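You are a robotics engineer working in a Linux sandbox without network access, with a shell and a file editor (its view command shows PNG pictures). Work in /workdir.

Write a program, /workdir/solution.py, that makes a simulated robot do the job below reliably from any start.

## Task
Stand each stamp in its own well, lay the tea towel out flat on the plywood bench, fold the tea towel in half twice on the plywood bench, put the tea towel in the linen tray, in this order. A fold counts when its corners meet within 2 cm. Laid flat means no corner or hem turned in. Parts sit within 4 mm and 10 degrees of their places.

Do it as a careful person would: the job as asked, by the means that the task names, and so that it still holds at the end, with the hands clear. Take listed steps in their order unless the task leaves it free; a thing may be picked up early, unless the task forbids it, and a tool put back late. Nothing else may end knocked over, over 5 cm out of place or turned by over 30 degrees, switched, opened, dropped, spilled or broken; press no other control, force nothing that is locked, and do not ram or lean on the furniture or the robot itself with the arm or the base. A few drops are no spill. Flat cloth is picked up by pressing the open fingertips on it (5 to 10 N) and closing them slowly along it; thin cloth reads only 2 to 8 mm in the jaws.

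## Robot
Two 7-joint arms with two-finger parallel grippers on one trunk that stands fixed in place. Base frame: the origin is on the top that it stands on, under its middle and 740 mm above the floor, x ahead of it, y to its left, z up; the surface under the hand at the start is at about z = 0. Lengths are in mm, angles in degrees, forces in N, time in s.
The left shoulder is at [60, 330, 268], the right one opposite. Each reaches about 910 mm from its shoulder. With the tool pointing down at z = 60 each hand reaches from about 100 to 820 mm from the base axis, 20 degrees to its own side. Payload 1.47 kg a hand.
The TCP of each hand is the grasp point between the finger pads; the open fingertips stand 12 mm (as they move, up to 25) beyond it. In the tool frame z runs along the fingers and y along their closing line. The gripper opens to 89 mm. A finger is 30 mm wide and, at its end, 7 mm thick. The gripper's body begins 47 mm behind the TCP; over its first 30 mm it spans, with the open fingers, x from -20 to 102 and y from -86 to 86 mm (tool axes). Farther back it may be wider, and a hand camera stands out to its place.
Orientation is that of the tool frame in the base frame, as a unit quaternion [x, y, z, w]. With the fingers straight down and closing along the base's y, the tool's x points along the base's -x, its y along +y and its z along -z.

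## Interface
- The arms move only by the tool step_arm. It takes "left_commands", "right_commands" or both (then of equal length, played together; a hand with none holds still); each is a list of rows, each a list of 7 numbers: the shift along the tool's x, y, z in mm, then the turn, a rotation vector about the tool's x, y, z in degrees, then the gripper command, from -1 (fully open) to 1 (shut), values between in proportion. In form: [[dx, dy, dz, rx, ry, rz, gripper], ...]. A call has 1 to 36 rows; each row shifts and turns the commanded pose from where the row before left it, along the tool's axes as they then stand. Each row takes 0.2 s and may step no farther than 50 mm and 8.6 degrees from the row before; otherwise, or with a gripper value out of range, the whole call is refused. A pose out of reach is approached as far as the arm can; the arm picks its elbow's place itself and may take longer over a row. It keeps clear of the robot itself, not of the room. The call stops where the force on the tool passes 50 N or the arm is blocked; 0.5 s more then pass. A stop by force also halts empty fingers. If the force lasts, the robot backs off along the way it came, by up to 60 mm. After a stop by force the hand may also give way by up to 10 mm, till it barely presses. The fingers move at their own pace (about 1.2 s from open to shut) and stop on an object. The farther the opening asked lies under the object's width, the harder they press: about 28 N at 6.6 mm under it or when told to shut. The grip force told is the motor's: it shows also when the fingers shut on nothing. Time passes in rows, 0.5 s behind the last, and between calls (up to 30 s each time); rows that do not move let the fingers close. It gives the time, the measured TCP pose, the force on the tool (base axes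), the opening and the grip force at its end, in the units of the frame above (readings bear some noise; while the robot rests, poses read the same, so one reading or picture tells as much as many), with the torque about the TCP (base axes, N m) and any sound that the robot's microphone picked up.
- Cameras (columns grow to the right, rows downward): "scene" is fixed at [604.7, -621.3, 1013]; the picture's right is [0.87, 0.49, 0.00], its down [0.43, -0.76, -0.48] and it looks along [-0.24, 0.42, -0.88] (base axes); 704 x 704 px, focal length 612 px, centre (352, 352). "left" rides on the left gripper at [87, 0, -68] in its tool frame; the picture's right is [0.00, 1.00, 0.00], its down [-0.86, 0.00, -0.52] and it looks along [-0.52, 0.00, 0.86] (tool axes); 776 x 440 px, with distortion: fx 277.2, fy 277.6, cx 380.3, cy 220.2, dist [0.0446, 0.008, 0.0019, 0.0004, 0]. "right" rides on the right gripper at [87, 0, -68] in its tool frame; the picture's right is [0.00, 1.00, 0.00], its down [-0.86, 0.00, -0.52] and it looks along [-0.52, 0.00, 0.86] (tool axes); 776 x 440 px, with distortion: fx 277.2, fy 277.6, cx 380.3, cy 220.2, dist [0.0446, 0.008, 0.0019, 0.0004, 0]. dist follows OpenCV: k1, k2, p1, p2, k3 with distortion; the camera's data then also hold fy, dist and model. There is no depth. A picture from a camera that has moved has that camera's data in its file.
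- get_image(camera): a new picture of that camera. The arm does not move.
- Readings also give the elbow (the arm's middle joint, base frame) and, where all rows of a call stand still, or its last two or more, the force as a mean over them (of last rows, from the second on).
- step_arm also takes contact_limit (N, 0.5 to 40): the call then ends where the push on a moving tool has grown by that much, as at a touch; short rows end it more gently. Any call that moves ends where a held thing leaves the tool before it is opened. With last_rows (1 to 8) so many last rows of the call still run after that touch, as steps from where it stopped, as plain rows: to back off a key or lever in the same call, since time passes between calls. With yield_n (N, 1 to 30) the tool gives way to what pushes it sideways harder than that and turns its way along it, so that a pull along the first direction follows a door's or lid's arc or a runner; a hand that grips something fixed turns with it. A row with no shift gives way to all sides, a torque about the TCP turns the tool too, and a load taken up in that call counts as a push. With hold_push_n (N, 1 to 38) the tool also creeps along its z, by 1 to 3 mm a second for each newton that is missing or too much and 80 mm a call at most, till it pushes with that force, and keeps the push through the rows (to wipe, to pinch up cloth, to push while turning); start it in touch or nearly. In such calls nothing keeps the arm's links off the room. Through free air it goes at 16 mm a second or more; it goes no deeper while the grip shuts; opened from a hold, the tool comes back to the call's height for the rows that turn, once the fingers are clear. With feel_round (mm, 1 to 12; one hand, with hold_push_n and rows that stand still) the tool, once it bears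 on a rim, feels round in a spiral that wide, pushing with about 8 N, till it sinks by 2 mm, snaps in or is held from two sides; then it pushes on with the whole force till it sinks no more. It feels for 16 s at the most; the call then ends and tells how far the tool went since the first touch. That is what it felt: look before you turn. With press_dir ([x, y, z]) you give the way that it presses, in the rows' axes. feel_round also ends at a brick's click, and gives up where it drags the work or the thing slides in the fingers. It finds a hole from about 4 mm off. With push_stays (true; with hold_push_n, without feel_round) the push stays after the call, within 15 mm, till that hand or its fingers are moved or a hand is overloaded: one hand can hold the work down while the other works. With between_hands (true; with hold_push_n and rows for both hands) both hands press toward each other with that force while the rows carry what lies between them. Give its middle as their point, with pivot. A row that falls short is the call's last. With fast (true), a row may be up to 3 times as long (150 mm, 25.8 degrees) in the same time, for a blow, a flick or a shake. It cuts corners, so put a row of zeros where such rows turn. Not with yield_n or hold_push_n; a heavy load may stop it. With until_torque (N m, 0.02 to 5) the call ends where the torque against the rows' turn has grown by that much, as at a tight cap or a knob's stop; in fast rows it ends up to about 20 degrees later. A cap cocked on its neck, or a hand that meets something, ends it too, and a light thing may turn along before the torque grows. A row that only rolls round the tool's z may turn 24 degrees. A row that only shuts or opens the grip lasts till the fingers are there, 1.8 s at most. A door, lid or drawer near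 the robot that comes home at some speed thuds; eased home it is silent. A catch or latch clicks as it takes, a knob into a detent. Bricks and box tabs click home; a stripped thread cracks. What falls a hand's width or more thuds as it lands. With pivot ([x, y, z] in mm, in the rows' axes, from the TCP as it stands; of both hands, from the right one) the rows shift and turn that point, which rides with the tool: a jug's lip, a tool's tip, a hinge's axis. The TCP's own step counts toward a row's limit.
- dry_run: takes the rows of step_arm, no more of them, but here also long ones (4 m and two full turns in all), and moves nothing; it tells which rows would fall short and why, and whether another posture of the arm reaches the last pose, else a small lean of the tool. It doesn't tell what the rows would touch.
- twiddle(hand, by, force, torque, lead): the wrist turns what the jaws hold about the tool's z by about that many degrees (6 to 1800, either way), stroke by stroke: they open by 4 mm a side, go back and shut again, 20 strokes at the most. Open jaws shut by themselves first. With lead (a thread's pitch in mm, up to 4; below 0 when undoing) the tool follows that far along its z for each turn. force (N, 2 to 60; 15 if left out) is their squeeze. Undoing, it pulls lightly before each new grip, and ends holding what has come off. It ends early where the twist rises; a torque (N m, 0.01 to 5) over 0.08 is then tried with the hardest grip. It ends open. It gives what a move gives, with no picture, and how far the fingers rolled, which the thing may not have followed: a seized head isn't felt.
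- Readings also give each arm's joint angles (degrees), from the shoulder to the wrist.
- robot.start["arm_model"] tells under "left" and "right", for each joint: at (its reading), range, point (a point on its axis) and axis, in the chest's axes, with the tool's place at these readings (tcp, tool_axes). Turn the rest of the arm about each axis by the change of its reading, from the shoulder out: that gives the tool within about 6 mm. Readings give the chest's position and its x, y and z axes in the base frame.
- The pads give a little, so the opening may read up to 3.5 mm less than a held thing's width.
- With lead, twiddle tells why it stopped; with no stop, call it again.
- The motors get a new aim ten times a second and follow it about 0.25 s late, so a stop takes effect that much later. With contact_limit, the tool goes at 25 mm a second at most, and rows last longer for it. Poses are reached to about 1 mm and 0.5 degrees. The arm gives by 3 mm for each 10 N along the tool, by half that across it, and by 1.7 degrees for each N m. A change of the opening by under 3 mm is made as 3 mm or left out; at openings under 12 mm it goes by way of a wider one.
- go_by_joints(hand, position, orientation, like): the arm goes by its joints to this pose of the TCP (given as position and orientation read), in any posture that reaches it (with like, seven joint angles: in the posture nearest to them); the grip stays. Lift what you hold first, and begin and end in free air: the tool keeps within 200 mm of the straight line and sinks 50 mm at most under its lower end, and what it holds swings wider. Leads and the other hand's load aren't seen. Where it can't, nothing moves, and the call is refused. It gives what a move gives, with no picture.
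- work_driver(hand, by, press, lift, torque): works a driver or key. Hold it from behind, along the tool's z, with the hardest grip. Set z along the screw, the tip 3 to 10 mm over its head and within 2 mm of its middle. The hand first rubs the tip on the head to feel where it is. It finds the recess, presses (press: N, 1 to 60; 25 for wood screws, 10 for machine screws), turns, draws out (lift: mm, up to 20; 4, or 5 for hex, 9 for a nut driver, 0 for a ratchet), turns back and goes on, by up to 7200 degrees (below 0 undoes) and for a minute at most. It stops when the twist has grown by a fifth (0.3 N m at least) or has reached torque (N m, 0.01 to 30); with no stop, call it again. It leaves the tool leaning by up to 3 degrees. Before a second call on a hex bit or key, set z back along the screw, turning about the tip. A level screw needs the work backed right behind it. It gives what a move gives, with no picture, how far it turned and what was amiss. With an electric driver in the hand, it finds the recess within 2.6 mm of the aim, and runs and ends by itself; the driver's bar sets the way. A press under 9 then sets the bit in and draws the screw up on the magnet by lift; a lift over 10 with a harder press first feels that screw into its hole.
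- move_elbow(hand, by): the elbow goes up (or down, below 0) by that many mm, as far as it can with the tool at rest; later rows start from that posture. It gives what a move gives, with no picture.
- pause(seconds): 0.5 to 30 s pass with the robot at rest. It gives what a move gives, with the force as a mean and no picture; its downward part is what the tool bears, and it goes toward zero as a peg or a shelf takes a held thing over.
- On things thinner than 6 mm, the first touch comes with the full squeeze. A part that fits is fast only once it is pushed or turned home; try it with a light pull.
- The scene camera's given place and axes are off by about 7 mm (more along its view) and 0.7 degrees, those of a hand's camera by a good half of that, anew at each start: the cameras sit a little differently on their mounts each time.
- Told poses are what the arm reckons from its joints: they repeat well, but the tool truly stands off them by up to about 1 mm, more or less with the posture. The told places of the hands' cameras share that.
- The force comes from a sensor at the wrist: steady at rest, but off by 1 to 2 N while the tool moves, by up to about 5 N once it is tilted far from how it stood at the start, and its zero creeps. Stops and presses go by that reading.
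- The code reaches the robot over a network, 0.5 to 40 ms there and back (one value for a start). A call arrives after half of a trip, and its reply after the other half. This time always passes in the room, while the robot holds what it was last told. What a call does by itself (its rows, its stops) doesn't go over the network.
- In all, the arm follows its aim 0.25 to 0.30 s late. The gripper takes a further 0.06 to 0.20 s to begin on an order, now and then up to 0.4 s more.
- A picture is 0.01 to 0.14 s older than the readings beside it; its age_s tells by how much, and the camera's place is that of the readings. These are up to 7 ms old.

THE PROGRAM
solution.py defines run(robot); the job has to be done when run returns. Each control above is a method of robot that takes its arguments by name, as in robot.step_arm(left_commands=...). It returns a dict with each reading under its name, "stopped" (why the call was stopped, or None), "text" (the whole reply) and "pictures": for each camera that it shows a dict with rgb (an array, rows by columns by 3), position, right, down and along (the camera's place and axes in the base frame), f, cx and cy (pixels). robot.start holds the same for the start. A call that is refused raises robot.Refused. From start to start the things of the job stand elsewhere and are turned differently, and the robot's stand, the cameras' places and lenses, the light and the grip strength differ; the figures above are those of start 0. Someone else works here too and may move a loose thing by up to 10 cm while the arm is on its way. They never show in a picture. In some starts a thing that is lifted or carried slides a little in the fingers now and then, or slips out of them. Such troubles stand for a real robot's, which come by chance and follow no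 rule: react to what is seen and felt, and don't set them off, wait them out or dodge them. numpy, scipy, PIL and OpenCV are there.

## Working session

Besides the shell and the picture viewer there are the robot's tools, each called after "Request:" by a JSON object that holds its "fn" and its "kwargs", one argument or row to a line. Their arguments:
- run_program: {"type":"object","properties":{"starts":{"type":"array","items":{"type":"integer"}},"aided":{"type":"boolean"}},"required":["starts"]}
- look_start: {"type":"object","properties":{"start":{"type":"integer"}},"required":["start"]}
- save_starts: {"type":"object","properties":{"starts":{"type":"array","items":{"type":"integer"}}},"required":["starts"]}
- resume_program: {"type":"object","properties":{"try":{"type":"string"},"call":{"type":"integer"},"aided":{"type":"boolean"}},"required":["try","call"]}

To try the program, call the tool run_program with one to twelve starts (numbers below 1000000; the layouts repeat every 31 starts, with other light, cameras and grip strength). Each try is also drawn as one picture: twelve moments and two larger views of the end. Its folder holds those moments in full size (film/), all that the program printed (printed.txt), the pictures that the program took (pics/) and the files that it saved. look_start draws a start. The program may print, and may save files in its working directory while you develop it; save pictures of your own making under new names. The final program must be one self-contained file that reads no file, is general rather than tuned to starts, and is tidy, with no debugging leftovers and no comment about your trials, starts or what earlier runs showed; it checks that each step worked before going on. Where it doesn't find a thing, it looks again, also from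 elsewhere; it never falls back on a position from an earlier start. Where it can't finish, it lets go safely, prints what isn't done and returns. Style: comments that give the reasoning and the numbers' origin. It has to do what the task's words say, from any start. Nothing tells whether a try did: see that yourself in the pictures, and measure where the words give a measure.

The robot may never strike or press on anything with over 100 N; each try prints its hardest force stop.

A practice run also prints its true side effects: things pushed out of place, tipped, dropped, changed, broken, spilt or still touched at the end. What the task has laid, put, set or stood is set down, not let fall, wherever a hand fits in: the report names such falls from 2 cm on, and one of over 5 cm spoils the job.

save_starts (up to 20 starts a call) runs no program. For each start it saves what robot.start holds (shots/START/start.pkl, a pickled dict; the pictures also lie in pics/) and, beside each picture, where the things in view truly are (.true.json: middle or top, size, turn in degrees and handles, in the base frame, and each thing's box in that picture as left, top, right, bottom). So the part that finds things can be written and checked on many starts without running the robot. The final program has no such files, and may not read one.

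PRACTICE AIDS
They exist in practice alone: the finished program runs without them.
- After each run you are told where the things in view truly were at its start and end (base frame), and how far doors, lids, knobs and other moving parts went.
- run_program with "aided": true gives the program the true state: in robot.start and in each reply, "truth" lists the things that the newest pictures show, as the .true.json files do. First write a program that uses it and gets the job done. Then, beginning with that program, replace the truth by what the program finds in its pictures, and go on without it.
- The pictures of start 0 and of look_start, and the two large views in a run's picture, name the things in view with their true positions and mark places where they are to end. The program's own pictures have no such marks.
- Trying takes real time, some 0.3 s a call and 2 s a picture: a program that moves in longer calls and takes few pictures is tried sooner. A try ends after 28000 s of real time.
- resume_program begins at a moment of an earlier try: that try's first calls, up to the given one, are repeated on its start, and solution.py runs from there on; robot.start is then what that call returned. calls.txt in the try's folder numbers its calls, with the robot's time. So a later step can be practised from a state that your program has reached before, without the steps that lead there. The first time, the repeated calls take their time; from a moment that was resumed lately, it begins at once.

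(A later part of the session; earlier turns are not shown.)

View /workdir/v/a.jpg

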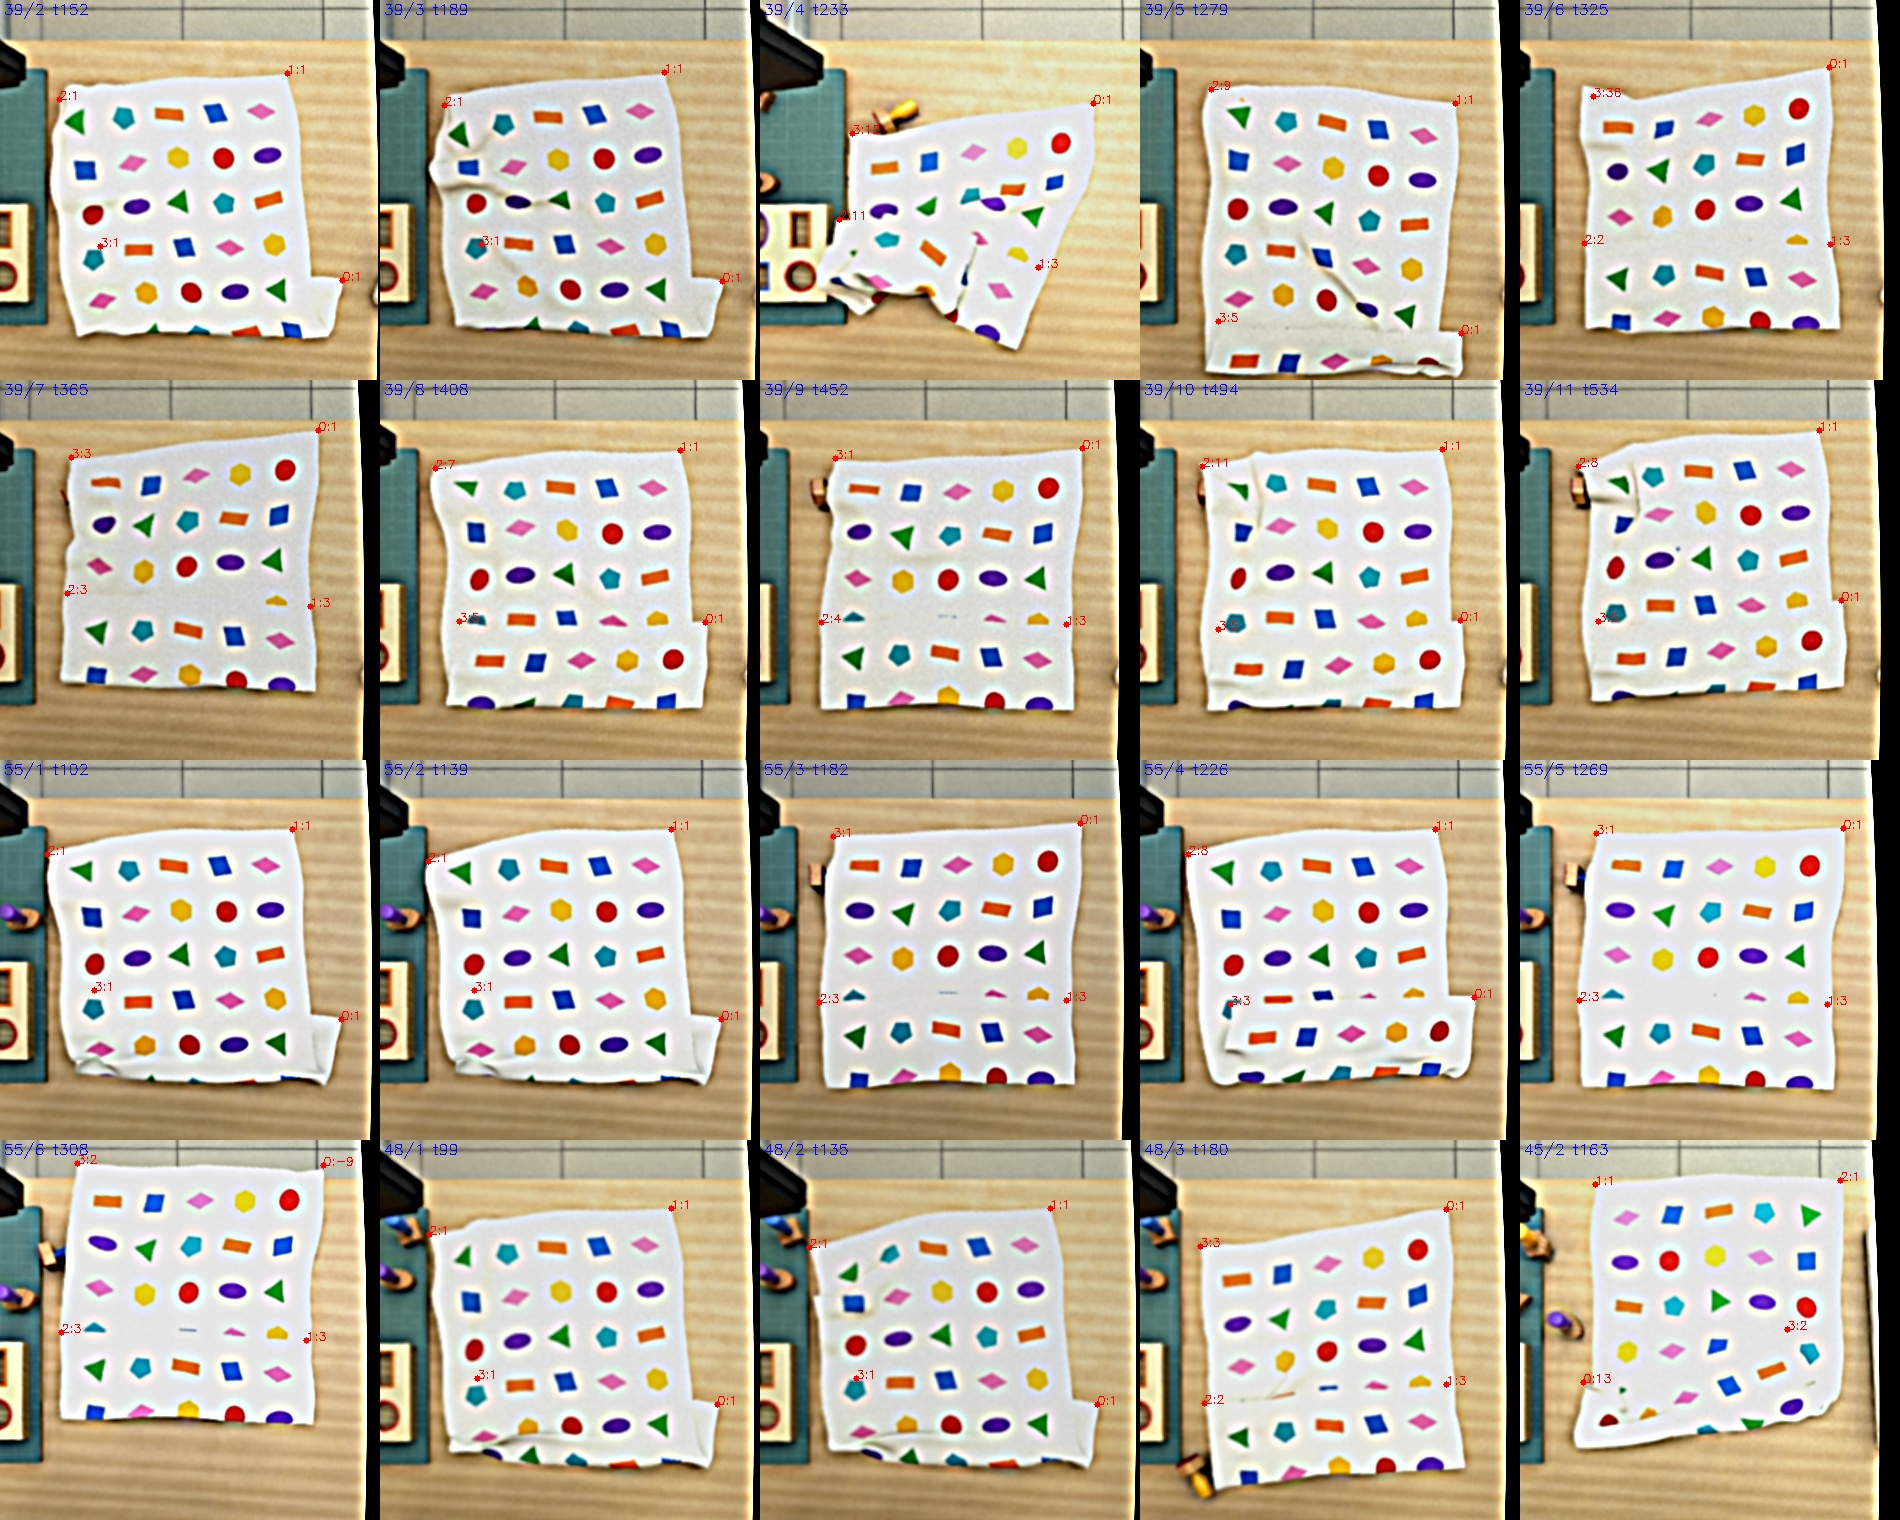

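```bash
cd /workdir && wc -l src/* && cat src/80_job.py
```

```text
     4 src/00_head.py
    52 src/05_debug.py
   107 src/10_geom.py
   166 src/20_view.py
   140 src/30_holder.py
   240 src/40_stamp.py
   213 src/50_arms.py
   389 src/60_stamps.py
   370 src/70_towel.py
   251 src/75_cloth.py
   501 src/80_job.py
    31 src/90_main.py
  2464 total


# ---------------------------------------------------------------- spreading and folding the towel

BOARD_ROOM, TRAY_ROOM = 195.0, 205.0  # what the turning towel and the leaning hands need beside the lane's middle
LEANING_REACH = 845.0                 # from the shoulder to the fingertips of a hand that leans in by 40 degrees
NEAREST_CROSSING = 222.0              # the least x of the left fingertips in front of the right shoulder
# How far corners stick out to be taken, by layers. Past 30 mm the lower of several curls down, out of the jaws' way.
OVERHANG = {1: 30.0, 2: 23.0, 4: 28.0}
BITE = {1: 20.0, 2: 23.0, 4: 28.0}    # how far the fingers reach in from the side; layers may differ by 10 mm
TWIST = 1.13                          # cloth twists round the fingertips, so they turn that much more than it is to
SQUARE = 6.0                          # the slant, in mm over the towel's length, that a fold takes up unnoticed
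# The hands' way down in a fold: how far short of the lying corners, then height, lean and roll. They roll with
# the cloth. In the first fold that ends lying; in the second the wrists end their travel with it upright.
FOLD_WAYS = {1: [(226, 204, 55, 80), (159, 165, 55, 80), (99, 105, 52, 88)],
             2: [(165, 145, 55, 90), (102, 110, 52, 96), (52, 60, 47, 102), (28, 32, 45, 104)]}
ASIDE = 2.0  # a folded layer comes to lie that far to the right of where the hands lay it
LAST_OF_FOLD = [(54, 60, 45, 35), (18, 24, 45, 8), (10, 15, 45, 0)]  # the lifted hem springs on by 10 mm as it lies down


class Undone(Trouble):
    """The towel doesn't lie folded as it should, and has to be spread anew."""


class Hopeless(Trouble):
    """All that could be tried has been tried."""


def first_shift(view, guess, lying, held, onward, shift):
    """A better shift of the hands, onward and to the left, for the first fold as it is seen half-way down."""
    shapes = whole_shapes(view, 2)
    fit = Fit(guess, lying[1][lying[1][:, 0] < -2.5 * PITCH], shapes)  # the lying part may have swung round
    over = overshoot(held, fit.points(lying[0]) if fit.count > 2 else guess.point(lying[0]), shapes)
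    if over is None:
        return shift
    left, right = over @ onward
    say("   over", I([left, right]), fit.count)  #DBG
    # The loop still holds 19 mm. What slant the cloth has left makes one side too long, and swings the hem to
    # the other side by a sixth of that. The hands make up for the swing only: the slant itself they can't mend.
    return shift - 0.8 * np.clip([(left + right) / 2 + 19, shift[1] - ASIDE - (left - right) / 6], -15, 15)


def second_shift(view, corners, held, axes, slid, shift):
    """The same for the second fold, with the hands down. Only the left corners are real ones, so they decide.
    The lying part swings round when the hands pull to one side; a little of that is taken back."""
    over = overshoot(held, corners, whole_shapes(view, 6))
    say("   over", over is not None and I(over @ axes.T), "slid %.1f" % slid)  #DBG
    miss = 0.0 if over is None else over[0] @ axes[0] - slid / 2 + 2
    return np.array([shift[0] - 0.8 * np.clip(miss, -15, 15), np.clip(shift[1] - slid / 3, ASIDE - 2, ASIDE + 3)])


class TowelJob:
    """Both hands spread the towel, fold it twice and lay it in the tray. Each step takes the end that faces
    the bench's front edge, in a lane between the stamp board and the tray."""

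    def __init__(self, cloth, boxes):
        self.arms, self.cloth, self.boxes = cloth.arms, cloth, boxes
        corners = np.vstack([middle + turned(rectangle(*size), yaw) for middle, yaw, size in boxes])
        self.board_side, self.board_end = corners[:, 1].min(), corners[:, 0].max()
        self.tray, self.tray_shift, self.front, self.lane = None, np.zeros(2), None, -50.0
        self.pattern, self.tugs, self.squared, self.missed_layer = None, 0, False, False

    def at(self, back, span):
        """Two places astride the lane, that far back from the front edge."""
        return pair_at([(self.front or self.board_end) - back, self.lane], 90, span)

    # ---- looking

    def look_down(self, hand, point, yaw, height=480.0):
        """A picture from above a point; at 480 mm it takes in the whole towel."""
        self.cloth.park([one for one in SIDE if one != hand or self.arms.tip(hand)[2] < 250 or self.arms.wound(hand)])
        aim = pose([0, 0, height - 90], yaw, WIDE, 16)
        aim[:2] = point - 20 * heading(yaw) - (tool_axes(aim) @ CAMERA)[:2]
        self.arms.go({hand: [aim]})
        return self.arms.look(hand)

    def look(self, ahead=390.0, layers=1):
        """The towel, sought in the lane and then to either side of it."""
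        seen, y = None, self.lane
        for step in (-150, 300, -150, 0):
            view = self.look_down(LEFT, np.array([ahead, np.clip(y, -230, 130)]), -270, 480 if layers == 1 else 430)
            tw("S" if layers == 1 else "F%d" % (layers // 2), mount=self.arms.mount[LEFT], top=0)  #DBG
            try:
                seen = Sighting(view, self.boxes, layers)
            except Trouble:
                y += step
                continue
            self.front = self.front or seen.front_edge(self.board_end + 10)
            if seen.trace(self.front, self.boxes + [self.tray]).whole or abs(seen.box[0][1] - y) < 15:
                break
            y = seen.box[0][1]
        if seen is None:
            raise Undone("the tea towel wasn't found")
        return seen

    # ---- the tray

    def find_tray(self):
        place = np.array([400.0, -400.0]) if self.tray is None else self.tray[0]
        for shift in ([0, 0], [0, -120], [60, 100]):
            box, score = spot_tray(self.look_down(RIGHT, place + shift, -90), place + shift, 160)
            t = TRUTH.get("linen tray"); note("EXP tray", box[:2], round(score, 2), t and box[0] - (t.get("top") or t["centre"])[:2]); remember(tag="tray")  #DBG
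            if score > 0.55:
                self.tray = box
                return
        raise Trouble("the linen tray wasn't found")

    def shift_tray(self, by):
        """Take the tray by its right wall, and slide it by that much."""
        middle, yaw, size = self.tray
        wall = middle + turned([0, 3 - size[1] / 2], yaw)
        hold = nearest(yaw, easy_yaw(RIGHT, wall), 180)
        grip, end = (tip_pose(RIGHT, at_height(place, TRAY_FLOOR + 7), hold, 32, level=True) for place in (wall, wall + by))
        self.cloth.hover({RIGHT: grip})
        if self.arms.move({RIGHT: [grip]}, 5.0, contact_limit=4):
            raise Trouble("the fingers missed the tray's wall")
        self.arms.grip({RIGHT: 0.0})
        note("EXP wall", self.arms.width(RIGHT), by)  #DBG
        if self.arms.width(RIGHT) > 1:
            start = self.arms.tip(RIGHT)[:2]
            self.arms.move({RIGHT: [changed(end, opening=0.0)]}, 5.0, contact_limit=12)
            self.tray_shift += self.arms.tip(RIGHT)[:2] - start
        self.arms.grip({RIGHT: 32.0})
        self.arms.move({RIGHT: [changed(self.arms.pose(RIGHT), up=32)]}, 10.0)
        self.find_tray()

    def clear_lane(self):
        """Choose the lane. Where it is too narrow, the tray stands aside till it is needed."""
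        self.find_tray()
        for _ in range(3):
            middle, yaw, size = self.tray
            least = (middle + turned(rectangle(*size), yaw))[:, 1].max() + TRAY_ROOM
            self.lane = min(max(least, -50), self.board_side - BOARD_ROOM)
            if least < self.lane + 8:
                return
            self.shift_tray([0, self.lane - least - 3])
        raise Trouble("there is no room to spread the tea towel")

    def place_tray(self, shift, slack):
        """Bring the tray to that far from its own place."""
        for _ in range(3):
            if np.linalg.norm(shift - self.tray_shift) > slack:
                self.shift_tray(shift - self.tray_shift)

    # ---- taking an end

    def take_end(self, seen, corners, layers):
        """Slide an end out over the front edge, and take it by its corners. Returns the motion of the towel."""
        width, outward = np.linalg.norm(corners[0] - corners[1]), turned(unit(corners[0] - corners[1]), -90)
        motion = sheet_through(corners, self.at(-OVERHANG[layers] - 6 * self.missed_layer, width), 1)
        if layers == 1:  # a single layer can only be pulled, by both corners
            points = dict(zip(SIDE, pair_at(corners.mean(0) - 50 * outward, bearing(outward) + 90, width - 90)))
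            turn, yaw, opening = motion.yaw, -180 - motion.yaw, 50.0
        else:
            points = {RIGHT: corners.mean(0) - 0.33 * seen.box[2][0] * outward}
            turn, yaw, opening = TWIST * motion.yaw, -90 - motion.yaw, 80.0
        middle = np.mean(list(points.values()), 0)
        marks = seen.shapes[(seen.shapes[:, 3] > 0.6) & ((corners[0] - seen.shapes[:, :2]) @ outward < 310)]
        self.cloth.slide(points, yaw, opening, layers, [[*motion.point(middle) - middle, turn, 0]], marks)
        self.cloth.reach_out(motion.point(corners))
        marks = marks[motion.point(marks[:, :2])[:, 0] < self.front - 20]
        fit = Fit(motion, marks, whole_shapes(self.arms.look(LEFT), layers))
        tw("out", mount=self.arms.mount[LEFT], marks=marks, motion=(motion.middle, motion.yaw))  #DBG
        if fit.count < 3:
            raise Trouble("the tea towel didn't slide to the edge")
        ends = fit.points(corners)
        note("EXP out", fit.count, len(marks), I(ends - motion.point(corners)), "true", I(near_true(self, ends) - ends))  #DBG
        if np.abs(ends - motion.point(corners))[:, 0].max() > (12 if layers == 1 else 7):
            raise Trouble("the tea towel didn't slide to the edge")
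        self.cloth.take_corners(self.front, ends[:, 1], BITE[layers])
        return fit.sheet

    def hang(self):
        """Lift the held hem till the towel hangs free in front of the bench. Returns the stations that draw it
        back on over the edge, which strips out a lower hem that would curl under, and the hands' span."""
        span, top = self.cloth.span() - 4, TOWEL[0] + 6
        self.cloth.carry([(self.cloth.tips(), 20, 55)] + [(self.at(back, span), z * top, *rest) for back, z, *rest in (
            (0, 0.2, 55, 40, -5), (30, 0.5, 60, 80, -10), (20, 0.77, 60, 80, -20), (0, 1, 60, 80, -30),
            (-28, 1, 60, 80, -35))], 30.0)
        snap(self.arms, "hang", "scene"); c = own4(); d = lambda i, j: np.linalg.norm(c[i] - c[j]); say("EXP hang slant %.1f" % ((d(0, 2) - d(1, 3)) * 0.87))  #DBG
        return [(self.at(back, span), z * top, *rest) for back, z, *rest in (
            (-28, 1, 60, 80, -35), (-28, 0.8, 60, 80, -30), (70, 0.72, 60, 80, -10), (180, 0.574, 55, 80, 5))], span

    # ---- spreading

    def turn_by_corners(self):
        """Lay the towel on its other face. It is let go on the slope, still taut, so the hem falls outward."""
        stations, span = self.hang()
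        back = min(372, self.front - 185)
        self.cloth.carry(stations + [(self.at(back - 100, span), 165, 50, 100, 22), (self.at(back, span), 80, 48, 130, 32)], 20.0)
        snap(self.arms, "low", "scene")  #DBG
        self.arms.step({hand: [changed(self.arms.pose(hand), opening=30)] * 4 for hand in SIDE})
        self.cloth.by_corners = False
        self.arms.go({hand: [changed(self.arms.pose(hand), back=45), changed(self.arms.pose(hand), back=45, up=70) + [25, 0, 0, 0, 0, 0, 0],
                             changed(corner_pose(hand, place, 200, 30, 40), opening=50)]
                      for hand, place in zip(SIDE, self.at(200, span + 60))}, 20.0)

    def turn_by_ridges(self, length, inward):
        """Lift two ridges till `length` mm of towel hang free, and draw it back on over the front edge.
        A hand that holds it further inward stays lower, and then further ahead, so that it comes to lie square."""
        tips, bar, span = self.cloth.tips(), self.cloth.bar, self.cloth.span()
        start, turn, top = tips.mean(0), nearest(90 - bar, 0), length + 10
        way, lower = self.at(40, 0)[0] - start, (tips - start) @ inward
        self.cloth.lead([(pair_at(start + way * gone, bar + turn * turning, span), z - lower * gone) for gone, turning, z in (
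            (0, 0, 40), (0.1, 0.3, top * 0.35), (0.3, 0.65, top * 0.7), (0.6, 0.9, top * 0.92), (1, 1, top))], 30.0)
        self.cloth.lead([(self.at(40, 268), top - lower)], 5.0, contact_limit=3)  # draws out the pleats between the hands
        span, end = self.cloth.span() - 6, min(length + 22, self.front - 170)
        self.cloth.lead([(self.at(back, span) + np.outer(lower, [lying, 0]), z - lower * (1 - lying)) for back, z, lying in (
            (-30, top, 0), (-30, top - 5, 0), (-30, top - 75, 0), (80, top - 130, 0.3), (end - 130, 70, 0.7),
            (end - 40, 16, 1), (end, 6, 1))])
        self.cloth.drop_ridges()

    def open_column(self, seen):
        """Two places to pinch, at the ends of a column near a short hem that lies open to view, and the length
        and direction of the towel beyond them; or None. The second column is the better one: it leaves cloth on
        both sides of the fingers."""
        shown, options = seen.shares.reshape(7, 5) > 0.5, []
        for column, beside in ((0, 1), (6, 5), (1, 2), (5, 4)):
            ends, nexts = (seen.places[[5 * one, 5 * one + 4]] for one in (column, beside))
            if (shown[[column, beside]][:, [0, 4]].all() and np.linalg.norm(ends[0] - ends[1]) > 175
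                    and ends[:, 1].max() < self.board_side - 15 and ends[:, 0].max() < self.front - 20):
                score = shown[[column, beside]].sum() + ends[:, 0].mean() / 100 + 4 * (column in (1, 5))
                options.append((score, ends, nexts, abs(SPOTS[5 * column, 0])))
        if not options:
            return None
        _, ends, nexts, from_middle = max(options, key=lambda option: option[0])
        along, inward = unit(ends[0] - ends[1]), square_to(ends[0] - ends[1], (nexts - ends).sum(0))
        # What is missing of the margin is tucked under, less 17 mm for the bend. If that part ended on the
        # ridge's crest, its corner would be creased for good; so it has to end in the flank, or well beyond.
        tucked = TOWEL[0] / 2 - from_middle - 17 - 2 * np.array([seen.reach(end, -inward) for end in ends])
        shifts = np.where(tucked < 13, np.maximum(tucked + 26, 8), np.clip(tucked - 40, 0, 8))
        c = own4()[:, :2]; say("EXP tucked", I(tucked), I(shifts), "true", I([(c[np.linalg.norm(c - e - 30 * inward, axis=1).argmin()] - e) @ inward for e in ends]))  #DBG
        return ends + np.outer(shifts, inward) + np.outer([8, -8], along), TOWEL[0] / 2 + from_middle - shifts.mean() + 4, inward

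    def tug(self, seen):
< truncated lines 250-282 >
...s[:, 1].argmin()]},
                         -180, 50.0, 1, [[-by, 0, 0, 0]], seen.shapes)
        return True

    def square_up(self, seen, far, near):
        """Woven cloth keeps a slant that it was once pulled into, and then no fold brings its corners together.
        Drawing out the shorter diagonal takes the slant away. Returns a new sighting, and the far corners."""
        short = None
        for _ in range(2):
            diagonals = np.array([(far[0], near[1]), (near[0], far[1])])
            lengths = np.linalg.norm(diagonals[:, 0] - diagonals[:, 1], axis=1)
            short = lengths.argmin() if short is None else short
            slant = (lengths[1 - short] - lengths[short]) * np.linalg.norm(TOWEL) / (2 * TOWEL[1])
            c = own4(); d = lambda i, j: np.linalg.norm(c[i] - c[j]); say("EXP slant %.1f true %.1f" % (slant, (d(0, 2) - d(1, 3)) * 0.87), I([d(0, 1), d(2, 3), d(0, 3), d(1, 2)]), I(near_true(self, np.vstack([far, near])) - np.vstack([far, near])), self.arms.now["time"])  #DBG
            if slant < SQUARE or self.squared:
                break
            ends = diagonals[short]
            way = unit(ends[0] - ends[1])
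            # The pads stand just inside the corners, or as far in as the hand needs to keep clear of the robot.
            points = {hand: end - SIDE[hand] * way * max(40, (165 - end[0]) / abs(way[0])) for hand, end in zip(SIDE, ends)}
            # The wrists give by 7 mm. Part of the rest only makes wrinkles, which come out again.
            self.cloth.slide(points, None, 20.0, 1, [[0, 0, 0, 9 + 0.8 * min(slant, 28)]], seen.shapes, 7)
            seen = self.look()
            far, near = self.pattern.measure(seen)
        self.squared = True
        return seen, far

    def spread(self):
        """Work on the towel till it lies flat. Returns the sighting that shows it so, and its far and near corners."""
        self.clear_lane()
        limit = FLAT - 4  # a corner that only begins to curl gets one more turn
        for _ in range(16):
            seen = self.look()
            fit = search(PRINT, seen.shapes)
            t = TRUTH.get("tea towel"); say("flat?", round(seen.flatness(), 1), fit and fit.count, seen.overhangs, t and t["lies_open"], I(arcs(self)[:, 0]), self.arms.now["time"])  #DBG
            if seen.overhangs and fit and fit.count > 14 and self.draw_back(seen, fit):
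                continue
            column = max((0, 6), key=lambda c: np.mean([*seen.places[seen.known & (abs(CELLS[:, 0] - c) < 2), 0], 0]))
            far = seen.hem(column)
            if far is not None and np.subtract(*far)[1] > 200 and np.linalg.norm(np.subtract(*far)) > TOWEL[1] - 25:
                fault = seen.flatness()
                if fault <= limit:
                    order(self, far, seen.hem(6 - column))  #DBG
                    return seen, far, seen.hem(6 - column)
                limit = FLAT if fault <= FLAT else limit
                self.take_end(seen, far, 1)
                self.turn_by_corners()
            elif column_ends := self.open_column(seen):
                self.cloth.take_ridges(*share_out(column_ends[0], self.at(380, 0)[0]))
                self.turn_by_ridges(*column_ends[1:])
            elif self.tugs < 10:
                self.tug(seen)
            else:
                break
        raise Hopeless("the tea towel couldn't be laid flat")

    # ---- folding

    def form_fold(self, layers, guess, lying, held):
        """Bring the held end down over the lying one: ahead in the first fold, back in the second. Each end is
        given as its two corners and the marks next to it; `guess` is about where the lying one is.
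        Returns the places for the hands over the lying corners, and the direction they came in.

        The hands come down a roof's slope, so that the part in the air hangs straight and pulls at nothing.
        Where the corners land is settled early, when the fold forms; the hands can change little at the end.
        So the print is checked on the way down, and if the fold isn't right, they go up and form it anew."""
        span, shift = self.cloth.span(), np.array([0, ASIDE])
        for again in range(5)[::-1]:
            above = self.arms.look(LEFT)
            fit = Fit(guess, lying[1], whole_shapes(above, layers))
            tw("apex", mount=self.arms.mount[LEFT])  #DBG
            if fit.count < 3:
                raise Undone("the tea towel shifted while it was folded")
            guess, corners = fit.sheet, fit.points(lying[0])
            across = unit(corners[0] - corners[1])
            axes = np.array([turned(across, -90 if layers == 1 else 90), across])
            ends = pair_at(corners.mean(0) + shift @ axes, bearing(across), span)
            say("EXP apex", fit.count, I(corners - [self.front, self.lane]), "true", I(near_true(self, corners, 1) - corners) if layers == 1 else I(own4()[own4()[:, 2] < 40, :2] - corners[0]))  #DBG
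            way = [(ends - short * axes[0], *rest) for short, *rest in FOLD_WAYS[layers]]
            self.cloth.carry(way, 14.0)
            view = self.arms.look(LEFT)
            tw("check", mount=self.arms.mount[LEFT], lying=lying, held=held, corners=corners, axes=axes)  #DBG
            if layers == 1:
                slid, better = 0.0, first_shift(view, guess, lying, held, axes[0], shift)
            else:
                slid = np.clip(hem_slide([above, view], corners, axes[0]), -15, 15)
                better = second_shift(view, corners, held, axes, slid, shift)
            better = np.clip(better, [-26, -8], [26, 10])
            say("EXP lay", I(shift), "better", I(better), self.arms.now["time"])  #DBG
            if np.abs(better - shift).max() < 2.9 or not again:
                return ends + np.outer([slid - shift[0], -shift[0]], axes[0]), axes[0]
            self.cloth.carry(way[::-1], 14.0)
            shift = better

    def fold_once(self):
        """The towel is hung up by its far hem and drawn back on till half of it lies; then that hem goes ahead."""
        seen, far, near = self.spread()
        pattern = self.pattern = Pattern(seen, far, near)
        self.take_end(*self.square_up(seen, far, near), 1)
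        stations, span = self.hang()
        turn = (self.at(340, span), 170, 50, 80, 25)
        self.cloth.carry(stations + [turn], 20.0)
        self.cloth.carry([turn, (self.at(275, span), 196, 55, 80, 8), (self.at(236, span), *FOLD_WAYS[1][0][1:])], 15.0)
        ends, onward = self.form_fold(1, sheet_through(pattern.near, self.at(20, span), -1),
                                      (pattern.near, pattern.part((-3, -2), (-2, 2))), (pattern.far, pattern.part((1, 1), (-2, 2))))
        self.cloth.carry([(self.cloth.tips(), *FOLD_WAYS[1][-1][1:])]
                         + [(ends - short * onward, *rest) for short, *rest in LAST_OF_FOLD], 12.0)
        snap(self.arms, "laid", "scene"); note("EXP laid", gaps())  #DBG
        self.cloth.drop_corners(22)
        snap(self.arms, "folded", "scene"); report(self, "F1", onward, turned(onward, 90))  #DBG

    def upper_marks(self, layers):
        """The marks that lie on top after one fold, or after two."""
        return self.pattern.part((1, 3), (-2, 2)) if layers == 2 else self.pattern.part((-3, -1), (-2, -1))

    def set_square(self, layers):
        """Turn the folded towel, clear of the front edge, till the end to be taken faces that edge.
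        Returns a sighting of it there, and the fit of its upper layer."""
        middle, yaw, back = (TOWEL * [0.25, 0], 90, 205) if layers == 2 else (TOWEL / -4, 180, 150)
        place, marks = self.at(back, 0)[0], self.upper_marks(layers)
        for _ in range(4):
            seen = self.look(place[0], layers)
            fit = search(marks, seen.shapes, (1,))
            if fit is None or fit.count < 0.6 * len(marks):
                raise Undone("the tea towel doesn't lie folded")
            point, turn = fit.sheet.point(middle), nearest(yaw - fit.sheet.yaw, 0)
            if abs(turn) < 15 and not seen.overhangs and np.abs(point - place).max() < 30:
                return seen, fit
            # The two fingertips stand along the longer side, or the cloth wrinkles round them.
            self.cloth.slide({RIGHT: point}, nearest(-90 - turn, easy_yaw(RIGHT, place) - turn / 2, 180), 80.0, layers,
                             [[*place - point, 0, 0]] + [[0, 0, TWIST * turn / 2, 0]] * 2, seen.shapes)
        raise Trouble("the tea towel couldn't be turned")

    def fold_again(self):
        """After a quarter turn the first fold lies to the right, and the far end goes back onto the near one."""
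        seen, fit = self.set_square(2)
        pattern = self.pattern
        pattern.measure_fold(seen, fit)
        say("EXP F1seen", I(seen.box[2]), "fold", I(pattern.fold), "true-est", I(pair_error(fit.points([pattern.folded_end(side, 1)[0] for side in (0, 1)]))), I(own4()[X["order"][1]] - own4()[X["order"][0]]), I(own4()[X["order"][2]] - own4()[X["order"][3]]))  #DBG
        motion = self.take_end(seen, fit.points(pattern.folded_end(1, 1)), 2)
        guess = Sheet(motion.point(fit.sheet.middle), fit.sheet.yaw + motion.yaw, 1)
        span = self.cloth.span() - 3
        self.cloth.carry([(self.cloth.tips(), 20, 55), (self.at(-10, span), 60, 55, 30), (self.at(25, span), 105, 55, 65),
                          (self.at(88, span), *FOLD_WAYS[2][0][1:])], 15.0)
        ends, onward = self.form_fold(2, guess, (pattern.folded_end(0, 1), pattern.part((1, 3), (1, 2))),
                                      (pattern.folded_end(1, -1), pattern.part((-3, -1), (-1, -1))))
        # Let go with slack, the upright hem would tip back over. Just taut, it tips onto the lying one.
        self.cloth.carry([(self.cloth.tips(), *FOLD_WAYS[2][-1][1:]), (ends - 23 * onward, 29, 45, 104)], 6.0)
        snap(self.arms, "taut", "left"); note("EXP taut", I(self.cloth.tips() - ends))  #DBG
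        self.cloth.drop_corners(70, upright=True)
        snap(self.arms, "folded", "scene"); report(self, "F2", onward, turned(onward, -90))  #DBG

    # ---- into the tray

    def put_in_tray(self):
        """The packet hangs from its open end, so its layers can't slip apart. Its lower end is set
        into the near end of the tray, and the rest is laid along it."""
        seen, fit = self.set_square(4)
        corner = self.pattern.folded_end(1, -1)[0]
        corners = fit.points([corner, corner * [1, 0]])
        say("EXP F2seen", I(seen.box[2]), gaps(), "true-est", I(own4()[:, :2] - corners[0]), fit.count)  #DBG
        length = TOWEL[0] / 2 - 9
        top, end = length + TRAY_RIM + 18, length - 115
        self.find_tray()
        # The left hand has to reach the tray's far end, and to keep clear of the right arm at its near end.
        near, far = (self.tray[0] - self.tray_shift + turned([ahead, 56], self.tray[1]) for ahead in (-118, end))
        ahead = max(NEAREST_CROSSING - near[0], 0)
        x, y = far + [ahead, 0] - SHOULDER[LEFT]
        self.place_tray([ahead, max(-y - np.sqrt(LEANING_REACH ** 2 - x ** 2), 0)], 8)
        self.take_end(seen, corners, 4)
        # Four layers read 4.4 mm or more, three 3.2. A short layer that was missed would fall open on the way.
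        if self.arms.width(LEFT) < 3.8 and not self.missed_layer:
            self.missed_layer = True
            self.cloth.drop_corners(30)
            raise Trouble("a layer of the tea towel isn't in the jaws")
        tips, span = self.cloth.tips(), self.cloth.span() - 6

        def over(ahead, z, lean, roll, tilt=None):
            middle, yaw, _ = self.tray
            if tilt is None:  # room for the elbows; each degree to the right brings the right wrist 5 mm nearer
                tilt = 25 * ramp(middle[0] + ahead + 5 * min(yaw, 0), 330, 200)
            return pair_at(middle + turned([ahead, 4], yaw), yaw + 90, span), z, lean, roll, tilt, yaw

        above = over(-118, top, 50, 60)
        self.cloth.carry([(tips, 20, 55), (tips - [25, 0], 70, 55, 24), (tips - [85, 0], 150, 55, 48),
                          (tips - [130, 0], top, 55, 60), above], 22.0)
        box, score = spot_tray(self.arms.look(LEFT), self.tray[0], 130)  # it may have been moved meanwhile
        tw("overtray", mount=self.arms.mount[LEFT], tray=self.tray); note("EXP overtray", box[0] - self.tray[0], round(score, 2))  #DBG
        if score > 0.6 and np.linalg.norm(box[0] - self.tray[0]) > 12:
            self.tray = box
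            self.cloth.carry([above, over(-118, top, 50, 60)], 15.0)
        stretch = -20 * ramp(np.linalg.norm(over(end, 0, 0, 0)[0][0] - SHOULDER[LEFT]), 740, LEANING_REACH)
        self.cloth.carry([over(-112, length + 12, 50, 60), over(-85, length - 12, 50, 60), over(end - 130, length * 0.66, 50, 60),
                          over(end - 60, 70, 45, 30, stretch * 0.7), over(end - 12, 32, 40, 0, stretch)], 14.0)
        self.cloth.carry([over(end, 15, 40, 0, stretch)], 5.0, contact_limit=4)
        snap(self.arms, "laid", "scene"); note("EXP laid", gaps())  #DBG
        self.cloth.drop_corners(26)

    def check_tray(self):
        """The packet's print has to lie smooth, and so that the packet is within the tray's walls."""
        view = self.look_down(RIGHT, self.tray[0], -90, 400)
        tw("T", top=0, tray=self.tray); report(self, "T", heading(self.tray[1]), heading(self.tray[1] + 90))  #DBG
        self.tray = spot_tray(view, self.tray[0], 130)[0]
        fit = search(self.upper_marks(4), whole_shapes(view, 4 + TRAY_FLOOR / LAYER), (1,))
        say("EXP in tray", fit and fit.count, fit and box_distance(fit.sheet.point(rectangle(*TOWEL / 2) - TOWEL / 4), self.tray))  #DBG
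        if fit is None or box_distance(fit.sheet.point(rectangle(*TOWEL / 2) - TOWEL / 4), self.tray).max() > 0:
            raise Hopeless("the tea towel doesn't lie well in the tray")

    def run(self):
        """Returns what isn't done, or None. The tray goes back to its place either way."""
        steps, done, fault = [self.fold_once, self.fold_again, self.put_in_tray, self.check_tray], 0, None
        for _ in range(7):
            try:
                while done < len(steps):
                    steps[done]()
                    done += 1
                fault = None
                break
            except Trouble as trouble:
                say("TROUBLE", done, str(trouble)[:120], self.arms.now["time"]); snap(self.arms, "trouble", "scene")  #DBG
                fault = str(trouble)
                done *= not isinstance(trouble, Undone)
                self.cloth.give_up_hold(self.at(290, 0)[0])
                if isinstance(trouble, Hopeless):
                    break
        for _ in range(3):
            try:
                if np.linalg.norm(self.tray_shift) > 25:
                    self.find_tray()
                    self.place_tray([0, 0], 25)
                return fault
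            except Trouble:
                self.cloth.give_up_hold(None)
        return fault or "the tray isn't back in its place"
```

```bash
cd /workdir && cat src/90_main.py src/05_debug.py build.sh bx.sh
```

```text
# ---------------------------------------------------------------- the whole job

def job(robot):
    arms, left_over = Arms(robot), []
    X.update(VAR.get(ident(robot), {}))  #DBG
    cloth, stamps = Cloth(arms), StampJob(arms)
    try:
        arms.go({hand: [PARKED[hand]] for hand in PARKED})
        if X.get("nostamps"): stamps.find_holder(); stamps.run = list  #DBG
        left_over += ["the %s stamp isn't in its well" % name for name in stamps.run()]
        fault = TowelJob(cloth, [stamps.board, stamps.holder.box]).run()
        left_over += [fault] if fault else []
    except Trouble as trouble:
        left_over.append("%s, and the steps after that" % trouble)
        cloth.give_up_hold(None)
    try:
        cloth.park(SIDE)
    except Trouble as trouble:
        left_over.append("the hands aren't parked: %s" % trouble)
    print("Not done: " + "; ".join(left_over) if left_over else "Done.")
    note("END", left_over, arms.now["time"])  #DBG


def run(robot):
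    robot = Spy(robot)  #DBG
    try: return job(robot)  #DBG
    except TimeoutError: return say("TIMEOUT")  #DBG
    finally: robot.save()  #DBG
    job(robot)
import pickle, time  #DBG
np.set_printoptions(precision=1, suppress=True, linewidth=200)  #DBG
LOG, NOTES, TRUTH = [], [], {}  #DBG
def note(*a): NOTES.append(" ".join(map(str, a)))  #DBG
def say(*a): note(*a); print(*a)  #DBG
def remember(**k): LOG[-1].update(k)  #DBG
def picture(arms, c): arms.robot.get_image(camera=c)  #DBG
def trace(arms, hands): note("     t", arms.now["time"], "#%d" % arms.robot.calls, *["%s%s w%s F%s E%s" % (h[0], np.round(arms.pose(h)[:6], 1).tolist(), arms.width(h), arms.force(h).tolist(), np.int32(arms.now[h + "_elbow"]).tolist()) for h in hands], arms.now["stopped"] or "")  #DBG
def compare(s):  #DBG
    t = TRUTH.get(NAMES[s.k] + " stamp")  #DBG
    if t: note("  truth", NAMES[s.k], s.point([-5.25 * (s.k == 2), 0, 26]) - t["centre"], t["tilt"], round(s.tilt), round(nearest(bearing(s.axes[:, 0]) - t["yaw"] - [0, 0, 30, 30, 90, 90, 90, -18][s.k], 0, SYMMETRY[s.k]), 1))  #DBG
class Spy:  #DBG
    def __init__(self, r): self.r, self.start, self.Refused, self.calls, self.last = r, r.start, r.Refused, 0, r.start  #DBG
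    def __getattr__(self, name):  #DBG
        def call(**k):  #DBG
            self.calls += 1  #DBG
            if self.last["time"] > X["until"]: raise TimeoutError  #DBG
            out = getattr(self.r, name)(**k)  #DBG
            if name == "get_image":  #DBG
                T = {t["name"]: t for t in out.get("truth") or []}  #DBG
                TRUTH.update(T)  #DBG
                pic = dict(out["pictures"][k["camera"]])  #DBG
                pic["rgb"] = cv2.imencode(".png", np.ascontiguousarray(pic["rgb"]), [cv2.IMWRITE_PNG_COMPRESSION, 1])[1]  #DBG
                LOG.append(dict(cam=k["camera"], pic=pic, truth=T, call=self.calls, now={a: b for a, b in self.last.items() if a not in ("pictures", "truth", "arm_model")}))  #DBG
                note("     pic", len(LOG) - 1, k["camera"])  #DBG
            elif name != "dry_run": self.last = out  #DBG
            return out  #DBG
        return call  #DBG
    def save(self):  #DBG
        pickle.dump(LOG, open("log.pkl", "wb")); open("notes.txt", "w").write("\n".join(NOTES) + "\n")  #DBG
X = dict(until=960)  #DBG
def tw(tag, **k):  #DBG
    t = TRUTH.get("tea towel"); remember(tag=tag, **k); note("  TRUTH", tag, t and (t["lies_open"], t["top_z"], np.int32(t["own_corners"]).tolist()))  #DBG
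def snap(arms, tag, cam): picture(arms, cam); tw(tag)  #DBG
def gaps():  #DBG
    t = TRUTH.get("tea towel")  #DBG
    if t: c = np.array(t["own_corners"]); return [int(np.linalg.norm(c[i] - c[j])) for i, j in ((0, 1), (2, 3), (0, 3), (1, 2), (0, 2), (1, 3))]  #DBG
def I(a): return str(np.int32(np.round(a)).tolist()).replace(" ", "")  #DBG
def own4(): return np.array(TRUTH["tea towel"]["own_corners"] if "tea towel" in TRUTH else np.zeros((4, 3)), float)  #DBG
def arcs(job):  #DBG
    c = own4(); d = c[:, 0] - job.front; c[:, 0] = np.where((d > -3) & (c[:, 2] < 0), np.hypot(d, c[:, 2] - 1), d); return c  #DBG
def near_true(job, points, low=0):  #DBG
    c = arcs(job) + [job.front, 0, 0]; c[:, 0] += 999 * low * (c[:, 2] > 40); return np.array([c[np.linalg.norm(c[:, :2] - p, axis=1).argmin(), :2] for p in points])  #DBG
def order(job, far, near): c = own4(); X["order"] = [np.linalg.norm(c[:, :2] - p, axis=1).argmin() for p in (near[0], far[0], far[1], near[1])]  #DBG
def jaws(arms):  #DBG
    for h in (LEFT, RIGHT): j = (own4() - arms.tip(h)) @ tool_axes(arms.pose(h)); note("EXP jaws", h[0], arms.width(h), I(j[np.linalg.norm(j, axis=1) < 70]))  #DBG
def report(job, tag, u, v):  #DBG
    c = (arcs(job) if tag == "F1" else own4())[X["order"]]; c = np.column_stack([c[:, :2] @ np.array([u, v]).T, c[:, 2]])  #DBG
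    if tag == "F1": say("EXP F1 left", I(c[1] - c[0]), "right", I(c[2] - c[3]))  #DBG
    else: say("EXP", tag, "D", I(c[0] - c[1]), "A", I(c[2] - c[1]), "B", I(c[3] - c[1]), "MAX", gaps() and max(gaps()))  #DBG
def pair_error(points):  #DBG
    c = own4()[:, :2]; return [c[np.argsort(np.linalg.norm(c - p, axis=1))[:2]].mean(0) - p for p in points]  #DBG
#!/bin/sh
# build.sh [final]
cd /workdir
if [ "$1" = final ]; then cat src/*.py | python3 -c "
import sys
out=[];dedent=None
for l in sys.stdin.read().split('\n'):
    if l.endswith('#DBG'): continue
    out.append(l)
print('\n'.join(out).rstrip())" > solution.py
else cat src/*.py > solution.py; fi
python3 -m py_compile solution.py && wc -l solution.py
#!/bin/sh
# bx.sh 'VAR dict'
cd /workdir; (cat src/*.py x2/ident.py; echo "VAR=$1") > solution.py; python3 -m py_compile solution.py
```

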